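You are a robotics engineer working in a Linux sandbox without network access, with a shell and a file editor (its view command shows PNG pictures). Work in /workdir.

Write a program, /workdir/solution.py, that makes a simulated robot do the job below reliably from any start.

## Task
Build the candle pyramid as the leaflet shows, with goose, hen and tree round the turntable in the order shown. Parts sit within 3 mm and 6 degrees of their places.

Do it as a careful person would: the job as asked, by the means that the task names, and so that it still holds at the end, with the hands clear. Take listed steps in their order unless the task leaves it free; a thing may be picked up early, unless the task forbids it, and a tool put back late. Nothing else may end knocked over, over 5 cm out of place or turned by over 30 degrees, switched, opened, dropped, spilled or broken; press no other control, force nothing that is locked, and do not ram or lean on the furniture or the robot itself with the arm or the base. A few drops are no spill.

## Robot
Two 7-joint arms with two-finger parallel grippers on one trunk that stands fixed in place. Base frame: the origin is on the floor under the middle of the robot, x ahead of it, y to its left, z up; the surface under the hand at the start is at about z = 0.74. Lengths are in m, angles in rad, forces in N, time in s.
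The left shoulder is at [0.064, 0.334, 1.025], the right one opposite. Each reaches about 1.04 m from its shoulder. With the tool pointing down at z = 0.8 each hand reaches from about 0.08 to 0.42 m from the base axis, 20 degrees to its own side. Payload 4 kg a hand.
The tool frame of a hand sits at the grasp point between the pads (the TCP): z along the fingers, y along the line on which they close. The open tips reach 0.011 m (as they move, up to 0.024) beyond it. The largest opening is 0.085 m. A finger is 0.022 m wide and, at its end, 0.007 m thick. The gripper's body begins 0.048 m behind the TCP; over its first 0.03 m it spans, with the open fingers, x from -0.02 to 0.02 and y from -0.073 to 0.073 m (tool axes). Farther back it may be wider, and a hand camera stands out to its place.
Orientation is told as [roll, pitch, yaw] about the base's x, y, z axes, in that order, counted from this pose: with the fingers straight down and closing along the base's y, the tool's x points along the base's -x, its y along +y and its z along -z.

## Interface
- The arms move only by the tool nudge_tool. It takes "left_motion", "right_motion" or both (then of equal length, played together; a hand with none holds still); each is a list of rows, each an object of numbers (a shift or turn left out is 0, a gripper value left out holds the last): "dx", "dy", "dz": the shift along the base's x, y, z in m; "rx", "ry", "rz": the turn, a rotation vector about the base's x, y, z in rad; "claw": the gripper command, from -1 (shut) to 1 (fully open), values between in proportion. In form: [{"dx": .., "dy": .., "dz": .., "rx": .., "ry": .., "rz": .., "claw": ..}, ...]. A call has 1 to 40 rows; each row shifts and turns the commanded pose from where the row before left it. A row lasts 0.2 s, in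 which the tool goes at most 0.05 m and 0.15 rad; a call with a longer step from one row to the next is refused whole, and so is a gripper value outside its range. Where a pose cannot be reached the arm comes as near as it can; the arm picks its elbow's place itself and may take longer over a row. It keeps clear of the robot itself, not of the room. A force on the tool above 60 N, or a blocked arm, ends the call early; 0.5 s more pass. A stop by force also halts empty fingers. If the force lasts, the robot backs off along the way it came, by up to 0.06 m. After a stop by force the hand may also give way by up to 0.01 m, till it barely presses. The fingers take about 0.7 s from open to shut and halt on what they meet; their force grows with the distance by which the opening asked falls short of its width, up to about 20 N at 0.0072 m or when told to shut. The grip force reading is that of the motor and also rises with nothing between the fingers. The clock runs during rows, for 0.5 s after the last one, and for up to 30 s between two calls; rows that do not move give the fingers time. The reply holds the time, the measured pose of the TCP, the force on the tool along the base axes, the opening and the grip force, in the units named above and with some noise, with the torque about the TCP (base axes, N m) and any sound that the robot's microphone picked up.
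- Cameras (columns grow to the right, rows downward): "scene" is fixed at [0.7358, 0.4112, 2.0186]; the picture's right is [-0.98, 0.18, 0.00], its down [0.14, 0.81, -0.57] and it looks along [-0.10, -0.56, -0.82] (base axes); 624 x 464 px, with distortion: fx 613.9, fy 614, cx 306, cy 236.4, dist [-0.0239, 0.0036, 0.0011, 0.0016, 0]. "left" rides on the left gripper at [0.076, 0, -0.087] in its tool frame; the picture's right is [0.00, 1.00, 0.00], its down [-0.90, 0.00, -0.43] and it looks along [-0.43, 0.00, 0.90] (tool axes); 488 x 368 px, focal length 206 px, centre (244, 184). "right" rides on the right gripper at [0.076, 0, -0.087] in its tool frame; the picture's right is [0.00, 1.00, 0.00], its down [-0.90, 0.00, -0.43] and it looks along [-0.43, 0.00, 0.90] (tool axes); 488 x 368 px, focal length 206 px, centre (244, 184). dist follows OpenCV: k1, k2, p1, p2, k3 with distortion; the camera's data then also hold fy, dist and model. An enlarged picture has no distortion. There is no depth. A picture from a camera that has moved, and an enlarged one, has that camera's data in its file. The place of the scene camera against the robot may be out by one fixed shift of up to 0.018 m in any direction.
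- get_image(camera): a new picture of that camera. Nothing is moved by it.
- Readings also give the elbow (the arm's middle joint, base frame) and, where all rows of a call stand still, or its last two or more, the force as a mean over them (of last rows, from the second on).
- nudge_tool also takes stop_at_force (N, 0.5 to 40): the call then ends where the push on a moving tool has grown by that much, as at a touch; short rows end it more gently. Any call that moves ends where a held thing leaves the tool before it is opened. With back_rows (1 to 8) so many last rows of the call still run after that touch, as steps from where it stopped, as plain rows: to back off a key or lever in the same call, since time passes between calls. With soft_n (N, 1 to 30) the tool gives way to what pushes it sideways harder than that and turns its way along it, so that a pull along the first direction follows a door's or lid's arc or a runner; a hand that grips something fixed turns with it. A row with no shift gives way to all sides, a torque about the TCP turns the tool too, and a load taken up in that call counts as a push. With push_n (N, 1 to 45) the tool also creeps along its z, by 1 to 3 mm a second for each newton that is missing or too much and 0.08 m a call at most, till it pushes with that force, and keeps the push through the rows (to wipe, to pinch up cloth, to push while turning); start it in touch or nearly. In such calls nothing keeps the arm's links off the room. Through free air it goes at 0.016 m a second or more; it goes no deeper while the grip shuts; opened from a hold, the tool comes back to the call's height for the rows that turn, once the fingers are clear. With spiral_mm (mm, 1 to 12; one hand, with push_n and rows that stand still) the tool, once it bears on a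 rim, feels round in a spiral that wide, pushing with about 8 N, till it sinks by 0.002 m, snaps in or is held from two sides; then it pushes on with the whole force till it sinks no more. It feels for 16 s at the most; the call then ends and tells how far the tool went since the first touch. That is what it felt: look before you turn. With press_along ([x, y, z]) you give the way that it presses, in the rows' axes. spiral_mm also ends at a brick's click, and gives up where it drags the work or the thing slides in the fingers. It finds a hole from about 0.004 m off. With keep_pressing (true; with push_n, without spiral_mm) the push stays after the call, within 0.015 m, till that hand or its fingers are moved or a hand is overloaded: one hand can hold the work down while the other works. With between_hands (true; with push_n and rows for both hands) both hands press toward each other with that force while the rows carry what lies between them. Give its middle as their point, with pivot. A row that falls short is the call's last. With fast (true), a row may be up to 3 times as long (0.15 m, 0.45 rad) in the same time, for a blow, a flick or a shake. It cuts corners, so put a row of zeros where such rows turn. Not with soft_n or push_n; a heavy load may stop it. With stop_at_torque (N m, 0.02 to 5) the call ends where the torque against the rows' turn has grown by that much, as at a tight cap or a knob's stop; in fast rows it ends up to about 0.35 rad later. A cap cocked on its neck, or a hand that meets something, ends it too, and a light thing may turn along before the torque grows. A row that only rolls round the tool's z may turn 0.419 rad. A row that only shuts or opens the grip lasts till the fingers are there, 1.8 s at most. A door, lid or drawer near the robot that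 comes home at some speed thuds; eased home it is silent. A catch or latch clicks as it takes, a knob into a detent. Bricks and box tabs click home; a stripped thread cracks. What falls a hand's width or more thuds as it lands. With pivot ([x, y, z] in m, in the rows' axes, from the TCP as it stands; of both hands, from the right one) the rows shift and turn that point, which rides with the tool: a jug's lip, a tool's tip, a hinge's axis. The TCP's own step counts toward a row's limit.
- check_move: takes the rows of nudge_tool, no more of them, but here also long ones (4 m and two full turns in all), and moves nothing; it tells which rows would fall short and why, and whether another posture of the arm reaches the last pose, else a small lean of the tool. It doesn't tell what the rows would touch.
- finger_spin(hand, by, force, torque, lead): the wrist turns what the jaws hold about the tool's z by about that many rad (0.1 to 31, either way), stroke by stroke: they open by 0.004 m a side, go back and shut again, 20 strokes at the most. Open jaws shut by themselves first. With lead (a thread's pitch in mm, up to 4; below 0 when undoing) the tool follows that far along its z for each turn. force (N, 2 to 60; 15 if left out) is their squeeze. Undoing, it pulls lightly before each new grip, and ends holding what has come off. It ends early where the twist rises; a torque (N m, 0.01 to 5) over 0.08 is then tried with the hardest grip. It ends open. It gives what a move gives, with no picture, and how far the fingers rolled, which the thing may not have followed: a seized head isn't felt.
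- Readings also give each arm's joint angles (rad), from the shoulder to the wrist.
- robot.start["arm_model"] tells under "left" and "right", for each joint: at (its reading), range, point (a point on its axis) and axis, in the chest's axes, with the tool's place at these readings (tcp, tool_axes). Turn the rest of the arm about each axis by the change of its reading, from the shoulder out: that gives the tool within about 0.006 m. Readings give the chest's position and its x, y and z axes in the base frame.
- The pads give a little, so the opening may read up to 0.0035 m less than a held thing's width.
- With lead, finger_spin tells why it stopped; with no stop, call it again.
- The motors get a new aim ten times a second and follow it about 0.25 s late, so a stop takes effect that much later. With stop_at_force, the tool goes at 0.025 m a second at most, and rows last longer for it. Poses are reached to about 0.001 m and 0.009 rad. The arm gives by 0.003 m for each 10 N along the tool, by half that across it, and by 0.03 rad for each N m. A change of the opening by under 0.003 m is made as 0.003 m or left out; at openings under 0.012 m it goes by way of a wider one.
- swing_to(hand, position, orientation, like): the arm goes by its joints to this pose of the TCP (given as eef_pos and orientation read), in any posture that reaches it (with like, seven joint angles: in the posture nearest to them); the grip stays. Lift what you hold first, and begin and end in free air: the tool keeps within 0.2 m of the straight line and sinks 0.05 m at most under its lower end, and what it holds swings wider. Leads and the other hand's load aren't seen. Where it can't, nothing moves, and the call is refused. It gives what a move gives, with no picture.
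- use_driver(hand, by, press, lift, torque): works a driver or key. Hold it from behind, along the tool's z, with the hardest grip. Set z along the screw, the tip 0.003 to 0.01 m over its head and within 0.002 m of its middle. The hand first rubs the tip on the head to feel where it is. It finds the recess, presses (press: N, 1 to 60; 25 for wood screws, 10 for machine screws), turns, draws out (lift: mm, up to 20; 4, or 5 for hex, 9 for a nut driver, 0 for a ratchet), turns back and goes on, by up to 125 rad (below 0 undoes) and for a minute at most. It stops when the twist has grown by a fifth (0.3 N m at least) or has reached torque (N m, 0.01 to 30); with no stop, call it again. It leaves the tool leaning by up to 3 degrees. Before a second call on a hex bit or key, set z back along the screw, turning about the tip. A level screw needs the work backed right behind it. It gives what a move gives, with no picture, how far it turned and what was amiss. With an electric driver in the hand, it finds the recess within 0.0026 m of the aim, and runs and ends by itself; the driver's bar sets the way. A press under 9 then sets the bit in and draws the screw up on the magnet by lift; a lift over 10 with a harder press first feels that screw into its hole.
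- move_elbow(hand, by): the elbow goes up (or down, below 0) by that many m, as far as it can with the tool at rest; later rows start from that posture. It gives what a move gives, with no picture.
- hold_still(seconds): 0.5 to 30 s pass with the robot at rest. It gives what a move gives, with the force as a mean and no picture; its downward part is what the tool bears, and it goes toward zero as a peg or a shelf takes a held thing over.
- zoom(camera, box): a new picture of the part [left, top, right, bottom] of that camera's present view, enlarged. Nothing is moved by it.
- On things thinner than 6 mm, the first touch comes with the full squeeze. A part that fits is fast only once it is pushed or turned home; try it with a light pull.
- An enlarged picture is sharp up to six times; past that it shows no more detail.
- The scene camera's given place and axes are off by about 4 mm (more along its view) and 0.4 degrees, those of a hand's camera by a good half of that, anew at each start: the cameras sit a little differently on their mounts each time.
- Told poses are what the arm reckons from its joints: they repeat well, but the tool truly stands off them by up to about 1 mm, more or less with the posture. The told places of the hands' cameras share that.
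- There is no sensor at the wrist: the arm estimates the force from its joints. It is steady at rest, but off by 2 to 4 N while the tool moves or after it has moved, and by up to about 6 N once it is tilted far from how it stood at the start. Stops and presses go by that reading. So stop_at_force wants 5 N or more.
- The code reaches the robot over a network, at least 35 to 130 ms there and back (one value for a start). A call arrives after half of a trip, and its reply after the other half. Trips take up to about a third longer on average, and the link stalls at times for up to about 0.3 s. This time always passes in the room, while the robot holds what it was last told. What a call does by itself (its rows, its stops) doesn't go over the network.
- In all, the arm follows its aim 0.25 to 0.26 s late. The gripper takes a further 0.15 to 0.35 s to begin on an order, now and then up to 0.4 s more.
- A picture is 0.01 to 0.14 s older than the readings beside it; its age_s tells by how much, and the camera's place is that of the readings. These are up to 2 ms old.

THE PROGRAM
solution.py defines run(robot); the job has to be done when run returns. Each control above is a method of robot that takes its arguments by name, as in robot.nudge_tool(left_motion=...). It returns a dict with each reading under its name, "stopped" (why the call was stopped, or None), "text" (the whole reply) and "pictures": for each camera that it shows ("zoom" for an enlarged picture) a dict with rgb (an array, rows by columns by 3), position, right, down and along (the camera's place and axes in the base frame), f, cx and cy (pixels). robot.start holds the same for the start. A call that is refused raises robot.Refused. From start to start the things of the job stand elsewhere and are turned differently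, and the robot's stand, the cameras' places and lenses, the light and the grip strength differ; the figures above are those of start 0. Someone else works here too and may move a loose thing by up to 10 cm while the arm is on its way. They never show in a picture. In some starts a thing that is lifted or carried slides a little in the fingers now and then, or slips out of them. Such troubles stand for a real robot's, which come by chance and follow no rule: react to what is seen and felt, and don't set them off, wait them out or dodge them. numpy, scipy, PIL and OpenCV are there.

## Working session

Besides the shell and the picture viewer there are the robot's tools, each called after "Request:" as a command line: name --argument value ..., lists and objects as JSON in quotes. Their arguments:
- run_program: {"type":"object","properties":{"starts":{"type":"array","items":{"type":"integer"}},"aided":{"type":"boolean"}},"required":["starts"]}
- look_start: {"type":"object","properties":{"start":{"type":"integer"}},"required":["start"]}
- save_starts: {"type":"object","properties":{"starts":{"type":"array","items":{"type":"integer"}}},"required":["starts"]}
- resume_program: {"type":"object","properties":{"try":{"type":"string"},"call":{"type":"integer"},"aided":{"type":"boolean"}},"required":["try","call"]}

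Start 0 reads:
clock: 0.0
left_eef_pos: [0.4524, -0.079, 1.0827]
left_orientation: [0.002, 0.002, 0.002]
left_force: [0.0, 0.0, 0.0]
left_moment: [0.0, 0.0, 0.0]
left_gripper_width: 0.0851
left_finger_force: 0.0
left_joint angles: [0.833, 0.649, 0.072, 0.819, -0.044, 1.679, 2.36]
left_elbow: [0.235, 0.145, 1.3602]
right_eef_pos: [0.4697, -0.4937, 1.0262]
right_orientation: [0.0, 0.0, 0.0]
right_force: [0.0, 0.0, 0.0]
right_moment: [0.0, 0.0, 0.0]
right_gripper_width: 0.0851
right_finger_force: 0.0
right_joint angles: [0.168, 0.398, 0.808, 1.534, -0.291, 1.333, -2.473]
right_elbow: [0.226, -0.3091, 1.411]
chest position: [-0.0001, 0.0001, 1.0248]
chest axes: [[1.0, 0.0, 0.0], [0.0, 1.0, 0.0], [0.0, 0.0, 1.0]]
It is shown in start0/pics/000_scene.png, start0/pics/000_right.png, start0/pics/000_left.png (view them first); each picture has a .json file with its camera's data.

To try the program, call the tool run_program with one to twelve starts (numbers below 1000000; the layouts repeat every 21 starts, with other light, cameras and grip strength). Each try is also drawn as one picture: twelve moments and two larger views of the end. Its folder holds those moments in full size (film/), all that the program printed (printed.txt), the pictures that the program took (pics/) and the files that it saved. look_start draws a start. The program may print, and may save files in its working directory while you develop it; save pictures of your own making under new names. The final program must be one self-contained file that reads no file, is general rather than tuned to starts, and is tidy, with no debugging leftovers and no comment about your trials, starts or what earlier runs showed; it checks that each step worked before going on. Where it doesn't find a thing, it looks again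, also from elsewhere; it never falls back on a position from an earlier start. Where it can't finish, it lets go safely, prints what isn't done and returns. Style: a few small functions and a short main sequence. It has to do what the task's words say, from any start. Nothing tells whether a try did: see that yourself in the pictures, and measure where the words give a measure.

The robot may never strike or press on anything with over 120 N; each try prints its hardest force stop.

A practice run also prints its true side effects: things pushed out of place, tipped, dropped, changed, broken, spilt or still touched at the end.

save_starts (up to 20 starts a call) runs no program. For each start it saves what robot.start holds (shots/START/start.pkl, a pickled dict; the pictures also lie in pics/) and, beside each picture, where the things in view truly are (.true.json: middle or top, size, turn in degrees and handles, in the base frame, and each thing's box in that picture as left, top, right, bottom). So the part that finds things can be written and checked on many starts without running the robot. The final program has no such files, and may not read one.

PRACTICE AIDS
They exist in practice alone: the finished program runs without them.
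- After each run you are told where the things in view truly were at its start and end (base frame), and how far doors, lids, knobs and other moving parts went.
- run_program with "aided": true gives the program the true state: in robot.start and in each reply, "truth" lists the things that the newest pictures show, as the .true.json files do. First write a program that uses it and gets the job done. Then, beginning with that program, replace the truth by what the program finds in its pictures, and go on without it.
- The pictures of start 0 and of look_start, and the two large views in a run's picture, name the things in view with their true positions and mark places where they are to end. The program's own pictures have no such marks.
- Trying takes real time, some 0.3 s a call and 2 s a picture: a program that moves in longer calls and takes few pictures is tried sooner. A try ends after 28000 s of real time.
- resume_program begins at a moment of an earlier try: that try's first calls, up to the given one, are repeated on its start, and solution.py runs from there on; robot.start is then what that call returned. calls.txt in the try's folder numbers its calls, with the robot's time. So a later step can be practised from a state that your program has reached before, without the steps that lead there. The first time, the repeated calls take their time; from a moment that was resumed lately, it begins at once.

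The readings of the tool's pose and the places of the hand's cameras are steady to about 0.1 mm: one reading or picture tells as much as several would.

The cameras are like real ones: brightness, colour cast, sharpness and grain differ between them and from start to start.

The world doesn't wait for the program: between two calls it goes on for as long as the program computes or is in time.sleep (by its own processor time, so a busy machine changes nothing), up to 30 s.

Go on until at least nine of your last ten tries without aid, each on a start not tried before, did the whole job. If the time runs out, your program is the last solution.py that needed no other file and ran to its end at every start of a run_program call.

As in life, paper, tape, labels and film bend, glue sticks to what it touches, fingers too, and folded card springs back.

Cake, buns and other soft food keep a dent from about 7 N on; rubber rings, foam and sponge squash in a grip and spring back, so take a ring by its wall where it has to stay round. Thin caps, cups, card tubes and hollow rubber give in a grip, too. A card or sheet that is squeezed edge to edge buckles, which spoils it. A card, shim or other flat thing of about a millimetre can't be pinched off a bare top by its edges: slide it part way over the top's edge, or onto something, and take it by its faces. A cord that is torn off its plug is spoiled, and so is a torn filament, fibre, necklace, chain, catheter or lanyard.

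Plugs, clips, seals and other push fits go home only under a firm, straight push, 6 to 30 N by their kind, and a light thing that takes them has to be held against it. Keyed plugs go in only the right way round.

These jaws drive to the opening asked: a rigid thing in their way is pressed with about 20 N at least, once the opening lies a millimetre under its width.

```bash
cd /workdir && ls -laR . | head -60 && cat start0/pics/*.json
```

```text
.:
total 16
drwxr-xr-x  4 agent agent 4096 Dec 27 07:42 .
drwxr-xr-x 22 root  root  4096 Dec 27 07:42 ..
drwxr-xr-x  2 agent agent 4096 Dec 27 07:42 pics
drwxr-xr-x  3 agent agent 4096 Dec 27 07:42 start0

./pics:
total 8
drwxr-xr-x 2 agent agent 4096 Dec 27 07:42 .
drwxr-xr-x 4 agent agent 4096 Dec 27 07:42 ..

./start0:
total 12
drwxr-xr-x 3 agent agent 4096 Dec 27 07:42 .
drwxr-xr-x 4 agent agent 4096 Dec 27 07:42 ..
drwxr-xr-x 2 agent agent 4096 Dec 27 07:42 pics

./start0/pics:
total 1088
drwxr-xr-x 2 agent agent   4096 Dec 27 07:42 .
drwxr-xr-x 3 agent agent   4096 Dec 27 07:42 ..
-rw-r--r-- 1 agent agent    194 Jan  1  1970 000_left.json
-rw-r--r-- 1 agent agent 296895 Jan  1  1970 000_left.png
-rw-r--r-- 1 agent agent    198 Jan  1  1970 000_right.json
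-rw-r--r-- 1 agent agent 314351 Jan  1  1970 000_right.png
-rw-r--r-- 1 agent agent    276 Jan  1  1970 000_scene.json
-rw-r--r-- 1 agent agent 477224 Jan  1  1970 000_scene.png
{"position": [0.3767, -0.0794, 1.1694], "right": [-0.0033, 1.0, 0.0018], "down": [0.904, 0.0022, 0.4276], "along": [0.4276, 0.0031, -0.904], "f": 206.4, "cx": 244.0, "cy": 184.0, "age_s": 0.047}{"position": [0.3942, -0.4933, 1.1129], "right": [-0.0006, 1.0, -0.0008], "down": [0.9027, 0.0009, 0.4302], "along": [0.4302, -0.0005, -0.9027], "f": 206.4, "cx": 244.0, "cy": 184.0, "age_s": 0.043}{"position": [0.7358, 0.4112, 2.0186], "right": [-0.9845, 0.1755, 0.0], "down": [0.1443, 0.8095, -0.5691], "along": [-0.0999, -0.5602, -0.8223], "f": 613.9, "cx": 306.0, "cy": 236.4, "fy": 614.0, "dist": [-0.0239, 0.0036, 0.0011, 0.0016, 0], "model": "radial", "age_s": 0.033}
```

View /workdir/start0/pics/000_scene.png

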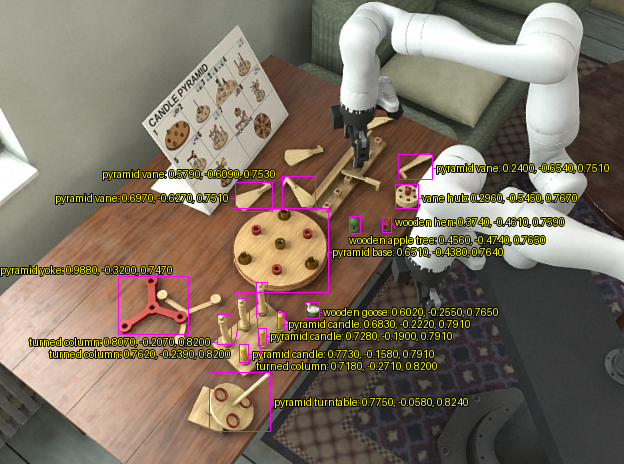

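View /workdir/start0/pics/000_right.png

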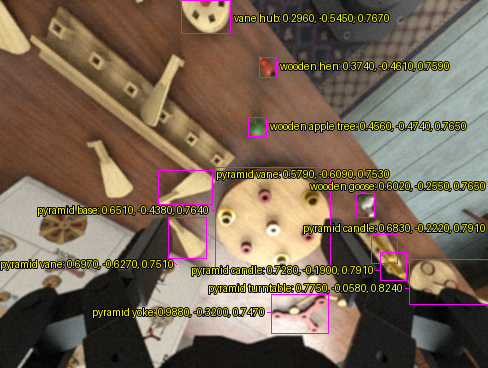

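View /workdir/start0/pics/000_left.png

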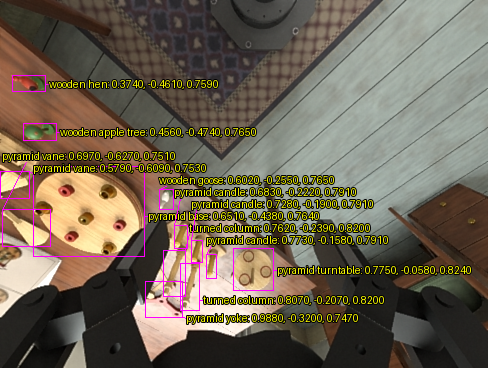

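Request:
save_starts --starts '[0,1,2,3,4,5,6,7,8,9,10,11,12,13,14,15,16,17,18,19]'

```text
shots/0: start.pkl, pics/000_scene.true.json, pics/000_right.true.json, pics/000_left.true.json
shots/1: start.pkl, pics/000_scene.true.json, pics/000_right.true.json, pics/000_left.true.json
shots/2: start.pkl, pics/000_scene.true.json, pics/000_right.true.json, pics/000_left.true.json
shots/3: start.pkl, pics/000_scene.true.json, pics/000_right.true.json, pics/000_left.true.json
shots/4: start.pkl, pics/000_scene.true.json, pics/000_right.true.json, pics/000_left.true.json
shots/5: start.pkl, pics/000_scene.true.json, pics/000_right.true.json, pics/000_left.true.json
shots/6: start.pkl, pics/000_scene.true.json, pics/000_right.true.json, pics/000_left.true.json
shots/7: start.pkl, pics/000_scene.true.json, pics/000_right.true.json, pics/000_left.true.json
shots/8: start.pkl, pics/000_scene.true.json, pics/000_right.true.json, pics/000_left.true.json
shots/9: start.pkl, pics/000_scene.true.json, pics/000_right.true.json, pics/000_left.true.json
shots/10: start.pkl, pics/000_scene.true.json, pics/000_right.true.json, pics/000_left.true.json
shots/11: start.pkl, pics/000_scene.true.json, pics/000_right.true.json, pics/000_left.true.json
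shots/12: start.pkl, pics/000_scene.true.json, pics/000_right.true.json, pics/000_left.true.json
shots/13: start.pkl, pics/000_scene.true.json, pics/000_right.true.json, pics/000_left.true.json
shots/14: start.pkl, pics/000_scene.true.json, pics/000_right.true.json, pics/000_left.true.json
shots/15: start.pkl, pics/000_scene.true.json, pics/000_right.true.json, pics/000_left.true.json
shots/16: start.pkl, pics/000_scene.true.json, pics/000_right.true.json, pics/000_left.true.json
shots/17: start.pkl, pics/000_scene.true.json, pics/000_right.true.json, pics/000_left.true.json
shots/18: start.pkl, pics/000_scene.true.json, pics/000_right.true.json, pics/000_left.true.json
shots/19: start.pkl, pics/000_scene.true.json, pics/000_right.true.json, pics/000_left.true.json
```

Request:
look_start --start 1

```text
clock: 0.0
left_eef_pos: [0.5092, 0.191, 1.0032]
left_orientation: [-0.004, 0.0, 0.002]
left_force: [0.0, 0.0, 0.0]
left_moment: [0.0, 0.0, 0.0]
left_gripper_width: 0.0852
left_finger_force: 0.0
left_joint angles: [-0.066, 0.482, -0.569, 1.45, 0.26, 1.285, 2.616]
left_elbow: [0.2509, 0.3491, 1.399]
right_eef_pos: [0.5034, -0.2045, 1.0033]
right_orientation: [0.0, -0.002, 0.0]
right_force: [0.0, 0.0, 0.0]
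right_moment: [0.0, 0.0, 0.0]
right_gripper_width: 0.0852
right_finger_force: 0.1
right_joint angles: [-0.272, 0.546, -0.894, 1.477, 0.433, 1.323, 2.487]
right_elbow: [0.264, -0.395, 1.3869]
chest position: [-0.0002, -0.0, 1.0248]
chest axes: [[1.0, -0.0004, 0.0], [0.0004, 1.0, 0.0], [0.0, 0.0, 1.0]]
pictures: runs/002_start1/pics/000_scene.png, runs/002_start1/pics/000_right.png, runs/002_start1/pics/000_left.png
```

```bash
cd /workdir && nproc && free -g && python3 -V && python3 -c "
import pickle,cv2,scipy,numpy
print(cv2.__version__,scipy.__version__,numpy.__version__)
d=pickle.load(open('shots/0/start.pkl','rb'))
for k,v in d.items():
    if k=='pictures':
        for c,p in v.items(): print(c,{a:(b if a!='rgb' else b.shape) for a,b in p.items()})
    else: print(k,v)
"; cat shots/0/pics/000_scene.true.json; ls shots/0/pics; pip list 2>/dev/null
```

```text
2
               total        used        free      shared  buff/cache   available
Mem:               3           0           3           0           0           3
Swap:              0           0           0
Python 3.13.15
4.12.0 1.16.1 2.3.5
stopped None
text clock: 0.0
left_eef_pos: [0.4524, -0.079, 1.0827]
left_orientation: [0.002, 0.002, 0.002]
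left_force: [0.0, 0.0, 0.0]
left_moment: [0.0, 0.0, 0.0]
left_gripper_width: 0.0851
left_finger_force: 0.0
left_joint angles: [0.833, 0.649, 0.072, 0.819, -0.044, 1.679, 2.36]
left_elbow: [0.235, 0.145, 1.3602]
right_eef_pos: [0.4697, -0.4937, 1.0262]
right_orientation: [0.0, 0.0, 0.0]
right_force: [0.0, 0.0, 0.0]
right_moment: [0.0, 0.0, 0.0]
right_gripper_width: 0.0851
right_finger_force: 0.0
right_joint angles: [0.168, 0.398, 0.808, 1.534, -0.291, 1.333, -2.473]
right_elbow: [0.226, -0.3091, 1.411]
chest position: [-0.0001, 0.0001, 1.0248]
chest axes: [[1.0, 0.0, 0.0], [0.0, 1.0, 0.0], [0.0, 0.0, 1.0]]
clock 0.0
left_eef_pos [0.4524, -0.079, 1.0827]
left_orientation [0.002, 0.002, 0.002]
left_force [0.0, 0.0, 0.0]
left_moment [0.0, 0.0, 0.0]
left_gripper_width 0.0851
left_finger_force 0.0
left_joint angles [0.833, 0.649, 0.072, 0.819, -0.044, 1.679, 2.36]
left_elbow [0.235, 0.145, 1.3602]
right_eef_pos [0.4697, -0.4937, 1.0262]
right_orientation [0.0, 0.0, 0.0]
right_force [0.0, 0.0, 0.0]
right_moment [0.0, 0.0, 0.0]
right_gripper_width 0.0851
right_finger_force 0.0
right_joint angles [0.168, 0.398, 0.808, 1.534, -0.291, 1.333, -2.473]
right_elbow [0.226, -0.3091, 1.411]
chest position [-0.0001, 0.0001, 1.0248]
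chest axes [[1.0, 0.0, 0.0], [0.0, 1.0, 0.0], [0.0, 0.0, 1.0]]
scene {'position': array([0.7358, 0.4112, 2.0186]), 'right': array([-0.9845,  0.1755,  0.    ]), 'down': array([ 0.1443,  0.8095, -0.5691]), 'along': array([-0.0999, -0.5602, -0.8223]), 'f': 613.9, 'cx': 306.0, 'cy': 236.4, 'fy': 614.0, 'dist': array([-0.0239,  0.0036,  0.0011,  0.0016,  0.    ]), 'model': 'radial', 'age_s': 0.033, 'rgb': (464, 624, 3)}
right {'position': array([ 0.3942, -0.4933,  1.1129]), 'right': array([-6.e-04,  1.e+00, -8.e-04]), 'down': array([9.027e-01, 9.000e-04, 4.302e-01]), 'along': array([ 4.302e-01, -5.000e-04, -9.027e-01]), 'f': 206.4, 'cx': 244.0, 'cy': 184.0, 'age_s': 0.043, 'rgb': (368, 488, 3)}
left {'position': array([ 0.3767, -0.0794,  1.1694]), 'right': array([-0.0033,  1.    ,  0.0018]), 'down': array([0.904 , 0.0022, 0.4276]), 'along': array([ 0.4276,  0.0031, -0.904 ]), 'f': 206.4, 'cx': 244.0, 'cy': 184.0, 'age_s': 0.047, 'rgb': (368, 488, 3)}
arm_model {'left': {'at': [0.83252, 0.64944, 0.07121, 0.81786, -0.04346, 1.67813, 2.35934], 'range': [[-3.05433, 3.05433], [-2.19911, 2.19911], [-3.05433, 3.05433], [0.03491, 2.53073], [-3.05433, 3.05433], [-2.04204, 2.04204], [-3.05433, 3.05433]], 'point': [[0.06, 0.33, -0.1284], [0.064, 0.3336, 0.0], [0.1543, 0.2438, 0.1675], [0.2355, 0.1452, 0.3348], [0.3784, -0.0052, 0.3563], [0.4531, -0.0794, 0.3674], [0.4526, -0.0793, 0.1999]], 'axis': [[0.0, 0.0, -1.0], [0.7396, 0.6731, 0.0], [0.407, -0.4473, 0.7964], [0.6996, 0.7133, 0.043], [0.7069, -0.6996, 0.1045], [0.7035, 0.7107, -0.0002], [-0.0021, 0.0018, -1.0]], 'slides': [False, False, False, False, False, False, False], 'tcp': [0.4523, -0.079, 0.0579], 'tool_axes': [[-1.0, -0.002, 0.0021], [-0.002, 1.0, 0.0018], [-0.0021, 0.0018, -1.0]]}, 'right': {'at': [0.1679, 0.39724, 0.80721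, 1.53414, -0.29182, 1.33396, -2.47331], 'range': [[-3.05433, 3.05433], [-2.19911, 2.19911], [-3.05433, 3.05433], [0.03491, 2.53073], [-3.05433, 3.05433], [-2.04204, 2.04204], [-3.05433, 3.05433]], 'point': [[0.06, -0.33, -0.1284], [0.0609, -0.3353, 0.0], [0.1422, -0.328, 0.194], [0.2259, -0.3093, 0.3862], [0.3884, -0.4299, 0.3357], [0.4693, -0.4937, 0.311], [0.4695, -0.4936, 0.1435]], 'axis': [[0.0, 0.0, 1.0], [-0.1671, 0.9859, 0.0], [-0.3815, -0.0647, -0.9221], [0.5412, 0.7931, -0.2795], [-0.7628, 0.6029, 0.2336], [0.6201, 0.7845, 0.0001], [-0.0009, 0.0005, 1.0]], 'slides': [False, False, False, False, False, False, False], 'tcp': [0.4697, -0.4937, 0.0015], 'tool_axes': [[-1.0, 0.0005, -0.0009], [0.0005, 1.0, -0.0005], [0.0009, -0.0005, -1.0]]}}
{"time_s": 0.0, "things": [{"name": "pyramid base", "centre": [0.651, -0.438, 0.764], "size": [0.236, 0.236, 0.048], "yaw": -135.0, "tilt": 0, "foot_top_z": [0.74, 0.788], "box": [233, 208, 328, 292]}, {"name": "turned column", "centre": [0.807, -0.207, 0.82], "size": [0.019, 0.019, 0.131], "yaw": -145.0, "tilt": 0, "foot_top_z": [0.755, 0.886], "box": [217, 314, 231, 344]}, {"name": "pyramid candle", "centre": [0.773, -0.158, 0.791], "size": [0.014, 0.014, 0.075], "yaw": -145.0, "tilt": 0, "foot_top_z": [0.754, 0.829], "box": [239, 344, 248, 362]}, {"name": "turned column", "centre": [0.762, -0.239, 0.82], "size": [0.019, 0.019, 0.131], "yaw": -145.0, "tilt": 0, "foot_top_z": [0.755, 0.886], "box": [237, 298, 249, 329]}, {"name": "pyramid candle", "centre": [0.728, -0.19, 0.791], "size": [0.014, 0.014, 0.075], "yaw": -145.0, "tilt": 0, "foot_top_z": [0.754, 0.829], "box": [258, 328, 266, 345]}, {"name": "turned column", "centre": [0.718, -0.271, 0.82], "size": [0.019, 0.019, 0.131], "yaw": -145.0, "tilt": 0, "foot_top_z": [0.755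, 0.886], "box": [256, 282, 267, 313]}, {"name": "pyramid candle", "centre": [0.683, -0.222, 0.791], "size": [0.014, 0.014, 0.075], "yaw": -145.0, "tilt": 0, "foot_top_z": [0.754, 0.829], "box": [277, 312, 284, 329]}, {"name": "pyramid turntable", "centre": [0.775, -0.058, 0.824], "size": [0.104, 0.104, 0.164], "yaw": 57.0, "tilt": 36, "foot_top_z": [0.714, 0.933], "box": [209, 372, 270, 431]}, {"name": "wooden goose", "centre": [0.602, -0.255, 0.765], "size": [0.031, 0.022, 0.05], "yaw": -17.0, "tilt": 0, "foot_top_z": [0.74, 0.79], "box": [305, 302, 319, 318]}, {"name": "wooden hen", "centre": [0.374, -0.461, 0.759], "size": [0.031, 0.022, 0.038], "yaw": -136.0, "tilt": 0, "foot_top_z": [0.74, 0.778], "box": [382, 217, 391, 232]}, {"name": "wooden apple tree", "centre": [0.456, -0.474, 0.765], "size": [0.027, 0.027, 0.05], "yaw": -94.0, "tilt": 0, "foot_top_z": [0.74, 0.791], "box": [349, 216, 360, 233]}, {"name": "pyramid yoke", "centre": [0.988, -0.32, 0.747], "size": [0.157, 0.14, 0.012], "yaw": -60.0, "tilt": 2, "foot_top_z": [0.738, 0.757], "box": [118, 276, 188, 334]}, {"name": "vane hub", "centre": [0.296, -0.545, 0.767], "size": [0.062, 0.062, 0.054], "yaw": -100.0, "tilt": 0, "foot_top_z": [0.74, 0.794], "box": [395, 184, 418, 208]}, {"name": "pyramid vane", "centre": [0.579, -0.609, 0.753], "size": [0.111, 0.04, 0.038], "yaw": 117.0, "tilt": 34, "foot_top_z": [0.722, 0.784], "box": [282, 176, 315, 208]}, {"name": "pyramid vane", "centre": [0.697, -0.627, 0.751], "size": [0.111, 0.04, 0.038], "yaw": 29.0, "tilt": 65, "foot_top_z": [0.725, 0.777], "box": [235, 182, 272, 211]}, {"name": "pyramid vane", "centre": [0.24, -0.654, 0.751], "size": [0.111, 0.04, 0.038], "yaw": -154.0, "tilt": 65, "foot_top_z": [0.725, 0.777], "box": [398, 154, 432, 179]}]}000_left.json
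000_left.png
000_left.true.json
000_right.json
000_right.png
000_right.true.json
000_scene.json
000_scene.png
000_scene.true.json
```

View /workdir/runs/002_start1/pics/000_scene.png

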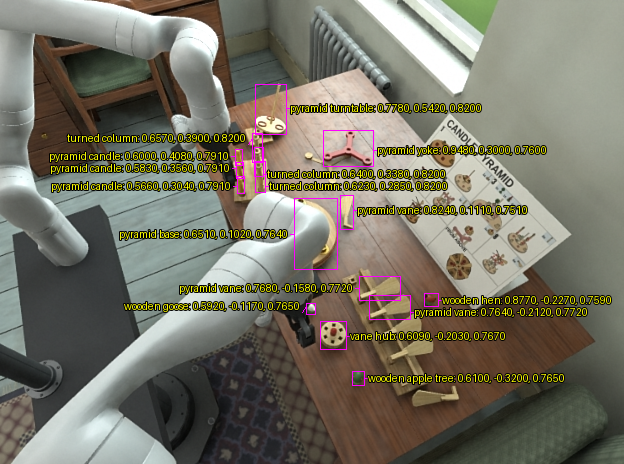

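```bash
cd /workdir && mkdir -p tmp && cat > tools.py <<'E'
import pickle,cv2,numpy as np,json
def load(s): return pickle.load(open(f'/workdir/shots/{s}/start.pkl','rb'))
def truth(s,c='scene'): return json.load(open(f'/workdir/shots/{s}/pics/000_{c}.true.json'))['things']
def save(n,rgb): cv2.imwrite(n,rgb[...,::-1])
def montage(ims,cols):
    h=max(i.shape[0] for i in ims);w=max(i.shape[1] for i in ims)
    rows=(len(ims)+cols-1)//cols
    M=np.zeros((rows*h,cols*w,3),np.uint8)
    for k,i in enumerate(ims): M[k//cols*h:k//cols*h+i.shape[0],k%cols*w:k%cols*w+i.shape[1]]=i
    return M
E
python3 -c "
from tools import *
for g in range(4):
    save(f'tmp/m{g}.png',montage([load(s)['pictures']['scene']['rgb'] for s in range(g*6,min(20,g*6+6))],3))
"
```

```text
(no output)
```

View /workdir/tmp/m0.png

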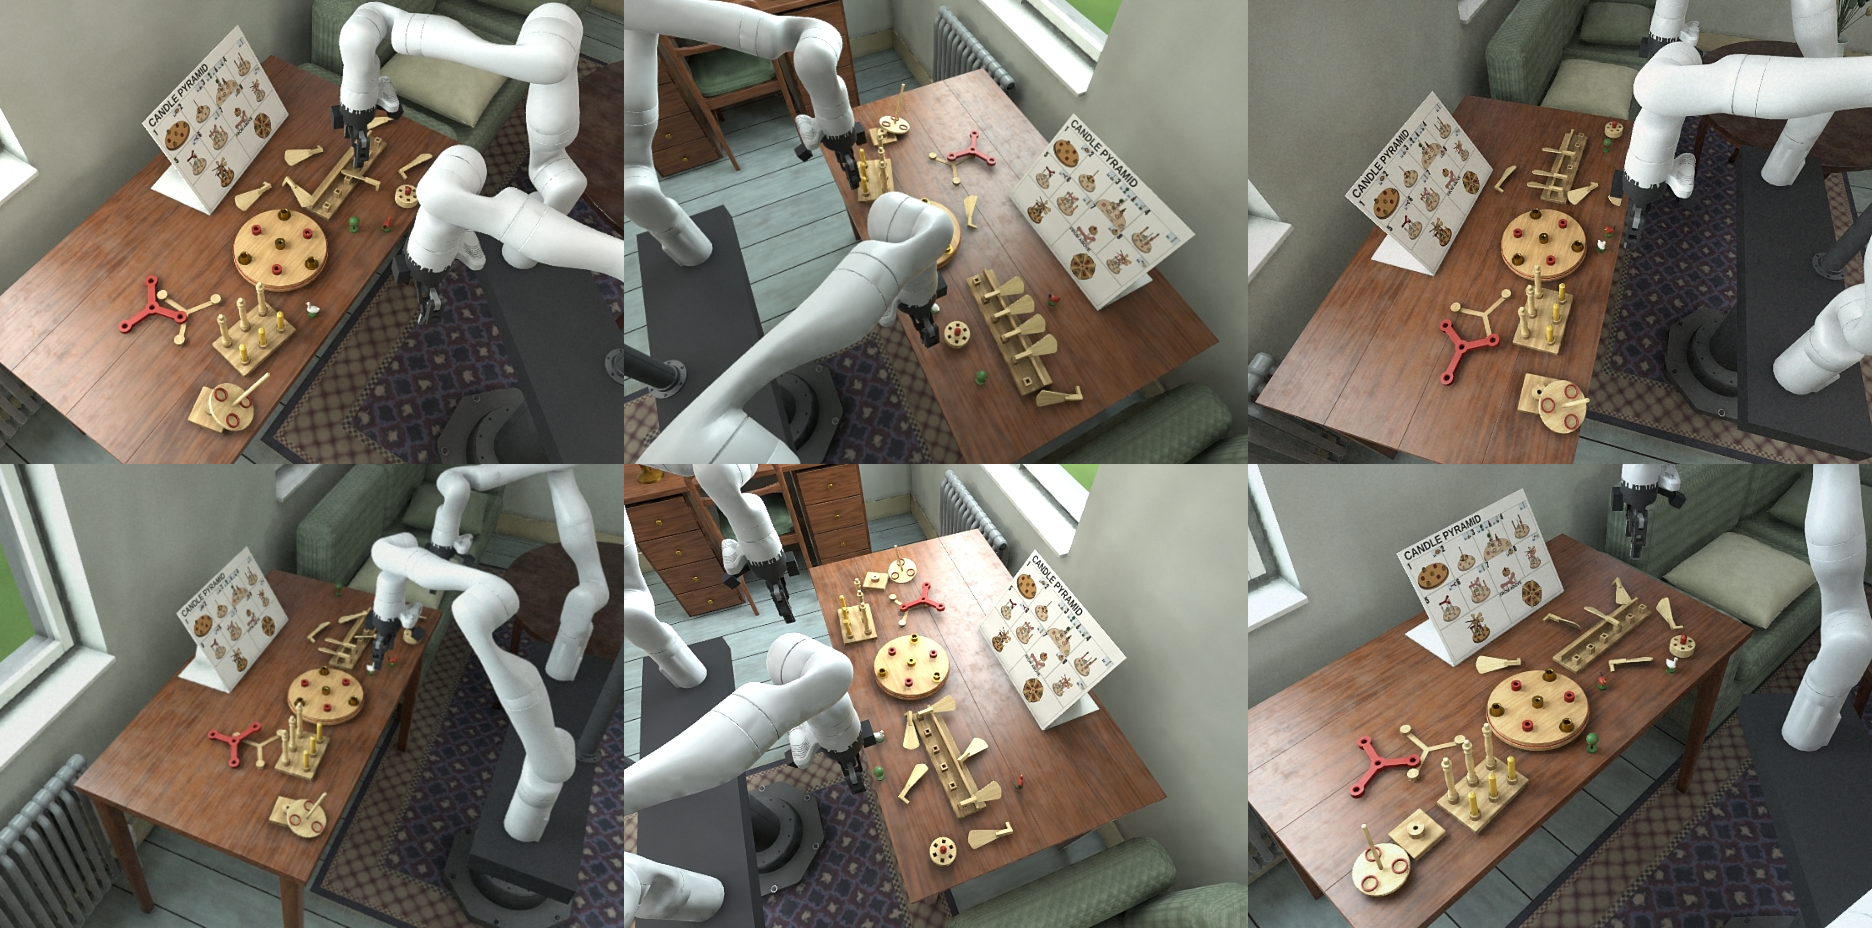

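View /workdir/tmp/m1.png

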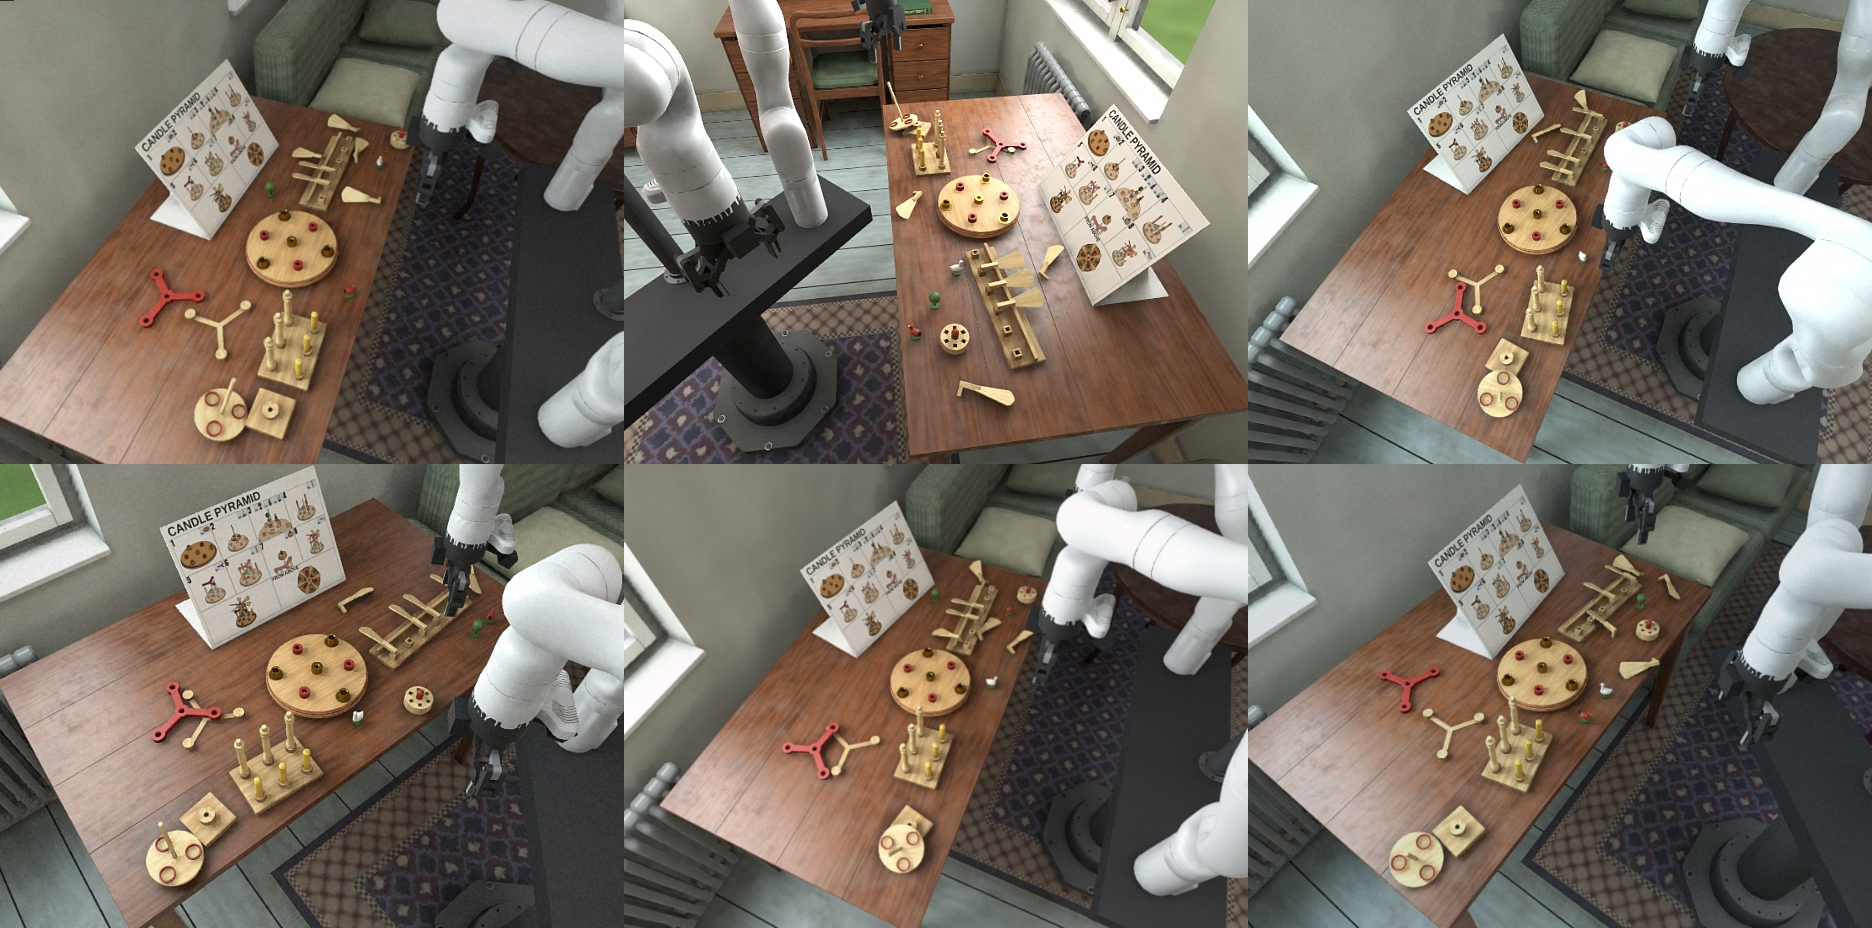

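View /workdir/tmp/m2.png

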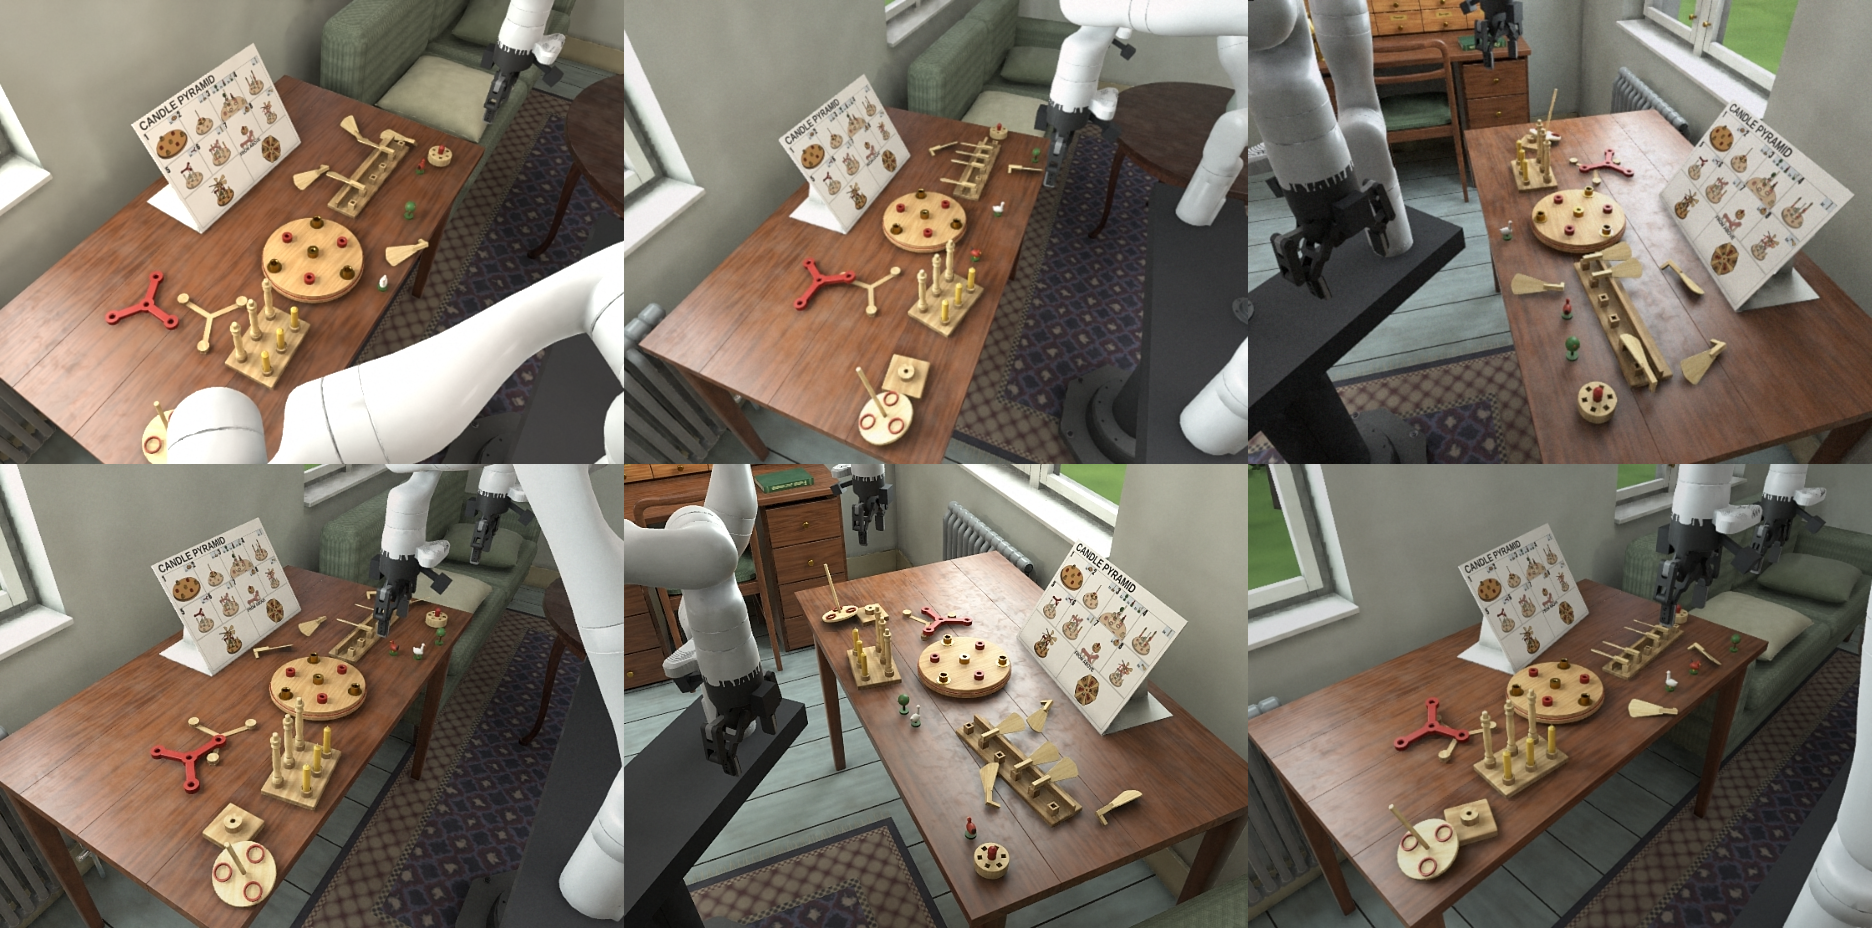

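```bash
cd /workdir && cat > solution.py <<'E'
import cv2, numpy as np
def run(robot):
    for k,box in enumerate([[160,0,350,190],[165,35,260,130],[240,5,335,100],[185,95,280,190],[250,60,345,155],[130,320,260,440],[130,200,260,310],[220,230,330,360],[255,155,380,265],[330,90,500,210]]):
        r=robot.zoom(camera='scene',box=box)
        p=r['pictures']['zoom']
        print({a:(b if a!='rgb' else b.shape) for a,b in p.items()})
    print(r['text'])
    print(robot.start.get('truth'))
    print([m for m in dir(robot) if not m.startswith('_')])
E
python3 -c "
from tools import *
for s in range(20):
    T={}
    for c in ['scene','left','right']:
        for t in truth(s,c): T[(t['name'],tuple(t['centre']))]=t
    d=load(s)
    print('==',s,d['left_eef_pos'],d['right_eef_pos'],d['pictures']['scene']['position'])
    for k in sorted(T):
        t=T[k]
        if 'column' in k[0] or 'candle' in k[0]: continue
        print('   ',t['name'],t['centre'],t['yaw'],t['tilt'])
" | head -150
```

```text
== 0 [0.4524, -0.079, 1.0827] [0.4697, -0.4937, 1.0262] [0.7358 0.4112 2.0186]
    pyramid base [0.651, -0.438, 0.764] -135.0 0
    pyramid turntable [0.775, -0.058, 0.824] 57.0 36
    pyramid vane [0.24, -0.654, 0.751] -154.0 65
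    pyramid vane [0.579, -0.609, 0.753] 117.0 34
    pyramid vane [0.697, -0.627, 0.751] 29.0 65
    pyramid yoke [0.988, -0.32, 0.747] -60.0 2
    vane hub [0.296, -0.545, 0.767] -100.0 0
    wooden apple tree [0.456, -0.474, 0.765] -94.0 0
    wooden goose [0.602, -0.255, 0.765] -17.0 0
    wooden hen [0.374, -0.461, 0.759] -136.0 0
== 1 [0.5092, 0.191, 1.0032] [0.5034, -0.2045, 1.0033] [ 0.4155 -0.4706  1.7273]
    pyramid base [0.651, 0.102, 0.764] -94.0 0
    pyramid turntable [0.778, 0.542, 0.82] 37.0 20
    pyramid vane [0.764, -0.212, 0.772] -5.0 3
    pyramid vane [0.768, -0.158, 0.772] -5.0 3
    pyramid vane [0.824, 0.111, 0.751] 59.0 65
    pyramid yoke [0.948, 0.3, 0.76] -154.0 0
    vane hub [0.609, -0.203, 0.767] -122.0 0
    wooden apple tree [0.61, -0.32, 0.765] -13.0 0
    wooden goose [0.592, -0.117, 0.765] 108.0 0
    wooden hen [0.877, -0.227, 0.759] -55.0 0
== 2 [0.4791, 0.2549, 1.0467] [0.4952, -0.2239, 1.0513] [0.4887 0.7756 1.6597]
    pyramid base [0.702, 0.131, 0.764] -90.0 0
    pyramid turntable [0.525, 0.542, 0.82] -133.0 20
    pyramid vane [0.752, -0.114, 0.772] 0.0 3
    pyramid vane [0.752, -0.059, 0.772] 0.0 3
    pyramid vane [0.888, -0.09, 0.751] -101.0 65
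    pyramid yoke [0.818, 0.456, 0.751] -125.0 8
    vane hub [0.601, -0.408, 0.767] 79.0 0
    wooden apple tree [0.607, -0.311, 0.765] 72.0 0
    wooden goose [0.548, 0.101, 0.765] 132.0 0
    wooden hen [0.533, 0.043, 0.759] 38.0 0
== 3 [0.516, 0.1717, 1.0309] [0.4872, -0.2417, 1.0169] [0.1794 1.37   2.0632]
    pyramid base [0.704, 0.106, 0.764] -94.0 0
    pyramid turntable [0.545, 0.55, 0.821] -104.0 21
    pyramid vane [0.679, -0.216, 0.76] 29.0 7
    pyramid vane [0.751, -0.128, 0.772] -1.0 3
    pyramid vane [0.751, -0.073, 0.772] -1.0 3
    pyramid yoke [0.856, 0.375, 0.762] 148.0 13
    vane hub [0.549, -0.292, 0.767] 99.0 0
    wooden apple tree [0.886, -0.438, 0.765] -23.0 0
    wooden goose [0.62, -0.066, 0.765] 165.0 0
    wooden hen [0.571, -0.134, 0.759] -154.0 0
== 4 [0.4354, 0.1479, 1.08] [0.4795, -0.2563, 1.0164] [ 0.5097 -0.5709  1.7099]
    pyramid base [0.713, 0.113, 0.764] -85.0 0
    pyramid turntable [0.81, 0.522, 0.819] 168.0 17
    pyramid vane [0.599, -0.238, 0.751] 36.0 65
    pyramid vane [0.728, -0.065, 0.772] 2.0 3
    pyramid vane [0.773, -0.215, 0.754] 26.0 42
    pyramid yoke [0.825, 0.366, 0.757] 92.0 8
    vane hub [0.607, -0.424, 0.767] -56.0 0
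    wooden apple tree [0.521, -0.19, 0.765] -59.0 0
    wooden goose [0.551, -0.082, 0.765] -29.0 0
    wooden hen [0.852, -0.339, 0.759] 58.0 0
== 5 [0.5194, 0.4505, 1.0806] [0.4395, -0.6105, 1.0652] [0.6375 0.5344 1.7571]
    pyramid base [0.651, -0.412, 0.764] -138.0 0
    pyramid turntable [0.941, -0.016, 0.822] 34.0 0
    pyramid vane [0.418, -0.568, 0.751] -172.0 65
    pyramid vane [0.582, -0.728, 0.753] 139.0 87
    pyramid vane [0.748, -0.574, 0.751] 4.0 65
    pyramid yoke [0.972, -0.267, 0.748] 94.0 2
    vane hub [0.282, -0.62, 0.767] -41.0 0
    wooden apple tree [0.535, -0.301, 0.765] 58.0 0
    wooden goose [0.323, -0.55, 0.765] 127.0 0
    wooden hen [0.497, -0.495, 0.759] 106.0 0
== 6 [0.4429, 0.1227, 1.095] [0.413, -0.2029, 1.0765] [0.4436 0.7603 1.665 ]
    pyramid base [0.721, 0.105, 0.764] -87.0 0
    pyramid turntable [0.69, 0.532, 0.819] -59.0 17
    pyramid vane [0.751, -0.183, 0.772] -1.0 3
    pyramid vane [0.751, -0.128, 0.772] -1.0 3
    pyramid vane [0.801, -0.251, 0.754] -16.0 42
    pyramid yoke [0.952, 0.358, 0.746] -9.0 0
    vane hub [0.548, -0.416, 0.767] 4.0 0
    wooden apple tree [0.849, -0.061, 0.765] 47.0 0
    wooden goose [0.585, -0.286, 0.765] 97.0 0
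    wooden hen [0.546, 0.186, 0.759] -140.0 0
== 7 [0.0673, 0.6802, 1.0835] [0.3749, 0.0333, 1.0734] [ 0.8071 -0.077   1.5618]
    pyramid base [0.416, 0.642, 0.764] -40.0 0
    pyramid turntable [-0.039, 0.818, 0.821] -40.0 21
    pyramid vane [0.254, 0.531, 0.751] -82.0 65
    pyramid vane [0.585, 0.492, 0.772] 52.0 3
    pyramid vane [0.629, 0.458, 0.772] 52.0 3
    pyramid yoke [0.331, 0.937, 0.751] -50.0 6
    vane hub [0.604, 0.268, 0.767] 127.0 0
    wooden apple tree [0.514, 0.314, 0.765] 84.0 0
    wooden goose [0.498, 0.421, 0.765] 43.0 0
    wooden hen [0.529, 0.226, 0.759] -173.0 0
== 8 [0.4757, 0.2623, 0.9985] [0.4303, -0.1619, 1.0843] [0.4131 0.6998 1.748 ]
    pyramid base [0.734, 0.11, 0.764] -98.0 0
    pyramid turntable [0.598, 0.603, 0.819] 16.0 17
    pyramid vane [0.751, -0.127, 0.772] -1.0 3
    pyramid vane [0.751, -0.072, 0.772] -1.0 3
    pyramid vane [0.854, -0.231, 0.751] -124.0 65
    pyramid yoke [0.813, 0.442, 0.746] -157.0 0
    vane hub [0.611, -0.337, 0.767] -9.0 0
    wooden apple tree [0.558, 0.046, 0.765] 48.0 0
    wooden goose [0.566, 0.18, 0.765] 137.0 0
    wooden hen [0.62, -0.157, 0.759] -145.0 0
== 9 [0.3732, -0.0477, 1.0608] [0.3753, -0.4564, 0.993] [0.568  0.3239 1.6845]
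    pyramid base [0.629, -0.416, 0.764] -135.0 0
    pyramid turntable [0.836, 0.041, 0.822] 54.0 3
    pyramid vane [0.424, -0.608, 0.772] -39.0 3
    pyramid vane [0.493, -0.522, 0.772] -39.0 3
    pyramid vane [0.554, -0.686, 0.751] -136.0 65
    pyramid yoke [0.895, -0.28, 0.749] 92.0 3
    vane hub [0.396, -0.37, 0.767] -25.0 0
    wooden apple tree [0.253, -0.601, 0.765] -70.0 0
    wooden goose [0.526, -0.306, 0.765] 49.0 0
    wooden hen [0.215, -0.651, 0.759] -112.0 0
== 10 [0.4362, 0.1452, 1.0897] [0.4671, -0.2772, 1.0833] [0.4485 0.6968 1.7019]
    pyramid base [0.727, 0.044, 0.764] -92.0 0
    pyramid turntable [0.597, 0.529, 0.821] -150.0 21
    pyramid vane [0.643, -0.236, 0.748] -106.0 38
    pyramid vane [0.733, -0.23, 0.772] 2.0 3
    pyramid vane [0.749, -0.145, 0.758] -20.0 33
    pyramid yoke [0.904, 0.379, 0.751] 48.0 7
    vane hub [0.57, -0.427, 0.767] 19.0 0
    wooden apple tree [0.854, -0.293, 0.765] -100.0 0
    wooden goose [0.563, -0.019, 0.765] -177.0 0
    wooden hen [0.601, -0.331, 0.759] 67.0 0
== 11 [0.3735, -0.0462, 1.0425] [0.4211, -0.5323, 1.0977] [0.7596 0.348  1.6707]
    pyramid base [0.651, -0.438, 0.764] -135.0 0
    pyramid turntable [0.96, 0.02, 0.819] -146.0 17
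    pyramid vane [0.308, -0.849, 0.751] -60.0 65
    pyramid vane [0.393, -0.427, 0.751] 8.0 65
    pyramid vane [0.455, -0.6, 0.759] -60.0 1
    pyramid yoke [0.982, -0.473, 0.746] 116.0 0
    vane hub [0.333, -0.549, 0.767] -153.0 0
    wooden apple tree [0.322, -0.663, 0.765] -97.0 0
    wooden goose [0.501, -0.35, 0.765] -13.0 0
    wooden hen [0.571, -0.285, 0.759] 146.0 0
== 12 [0.4303, 0.6247, 0.99] [0.4666, -0.2784, 1.0534] [0.3045 0.6835 1.6787]
    pyramid base [0.696, 0.069, 0.764] -94.0 0
    pyramid turntable [0.687, 0.549, 0.822] 28.0 3
    pyramid vane [0.527, -0.073, 0.751] 56.0 65
    pyramid vane [0.751, -0.178, 0.772] -1.0 3
    pyramid vane [0.853, -0.169, 0.751] 70.0 65
    pyramid yoke [0.942, 0.384, 0.746] -32.0 0
    vane hub [0.591, -0.423, 0.767] 173.0 0
    wooden apple tree [0.57, -0.183, 0.765] -12.0 0
    wooden goose [0.527, 0.044, 0.765] 106.0 0
    wooden hen [0.616, -0.349, 0.759] -93.0 0
== 13 [0.4539, 0.0751, 1.0602] [0.4502, -0.3046, 1.0728] [0.413  0.8071 1.5448]
    pyramid base [0.767, 0.002, 0.764] -91.0 0
    pyramid turntable [0.64, 0.537, 0.819] -112.0 17
    pyramid vane [0.561, -0.355, 0.751] -167.0 65
    pyramid vane [0.73, -0.172, 0.772] 2.0 3
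    pyramid vane [0.736, -0.282, 0.772] 2.0 3
    pyramid yoke [0.935, 0.29, 0.752] -125.0 8Exception ignored on flushing sys.stdout:
BrokenPipeError: [Errno 32] Broken pipe
```

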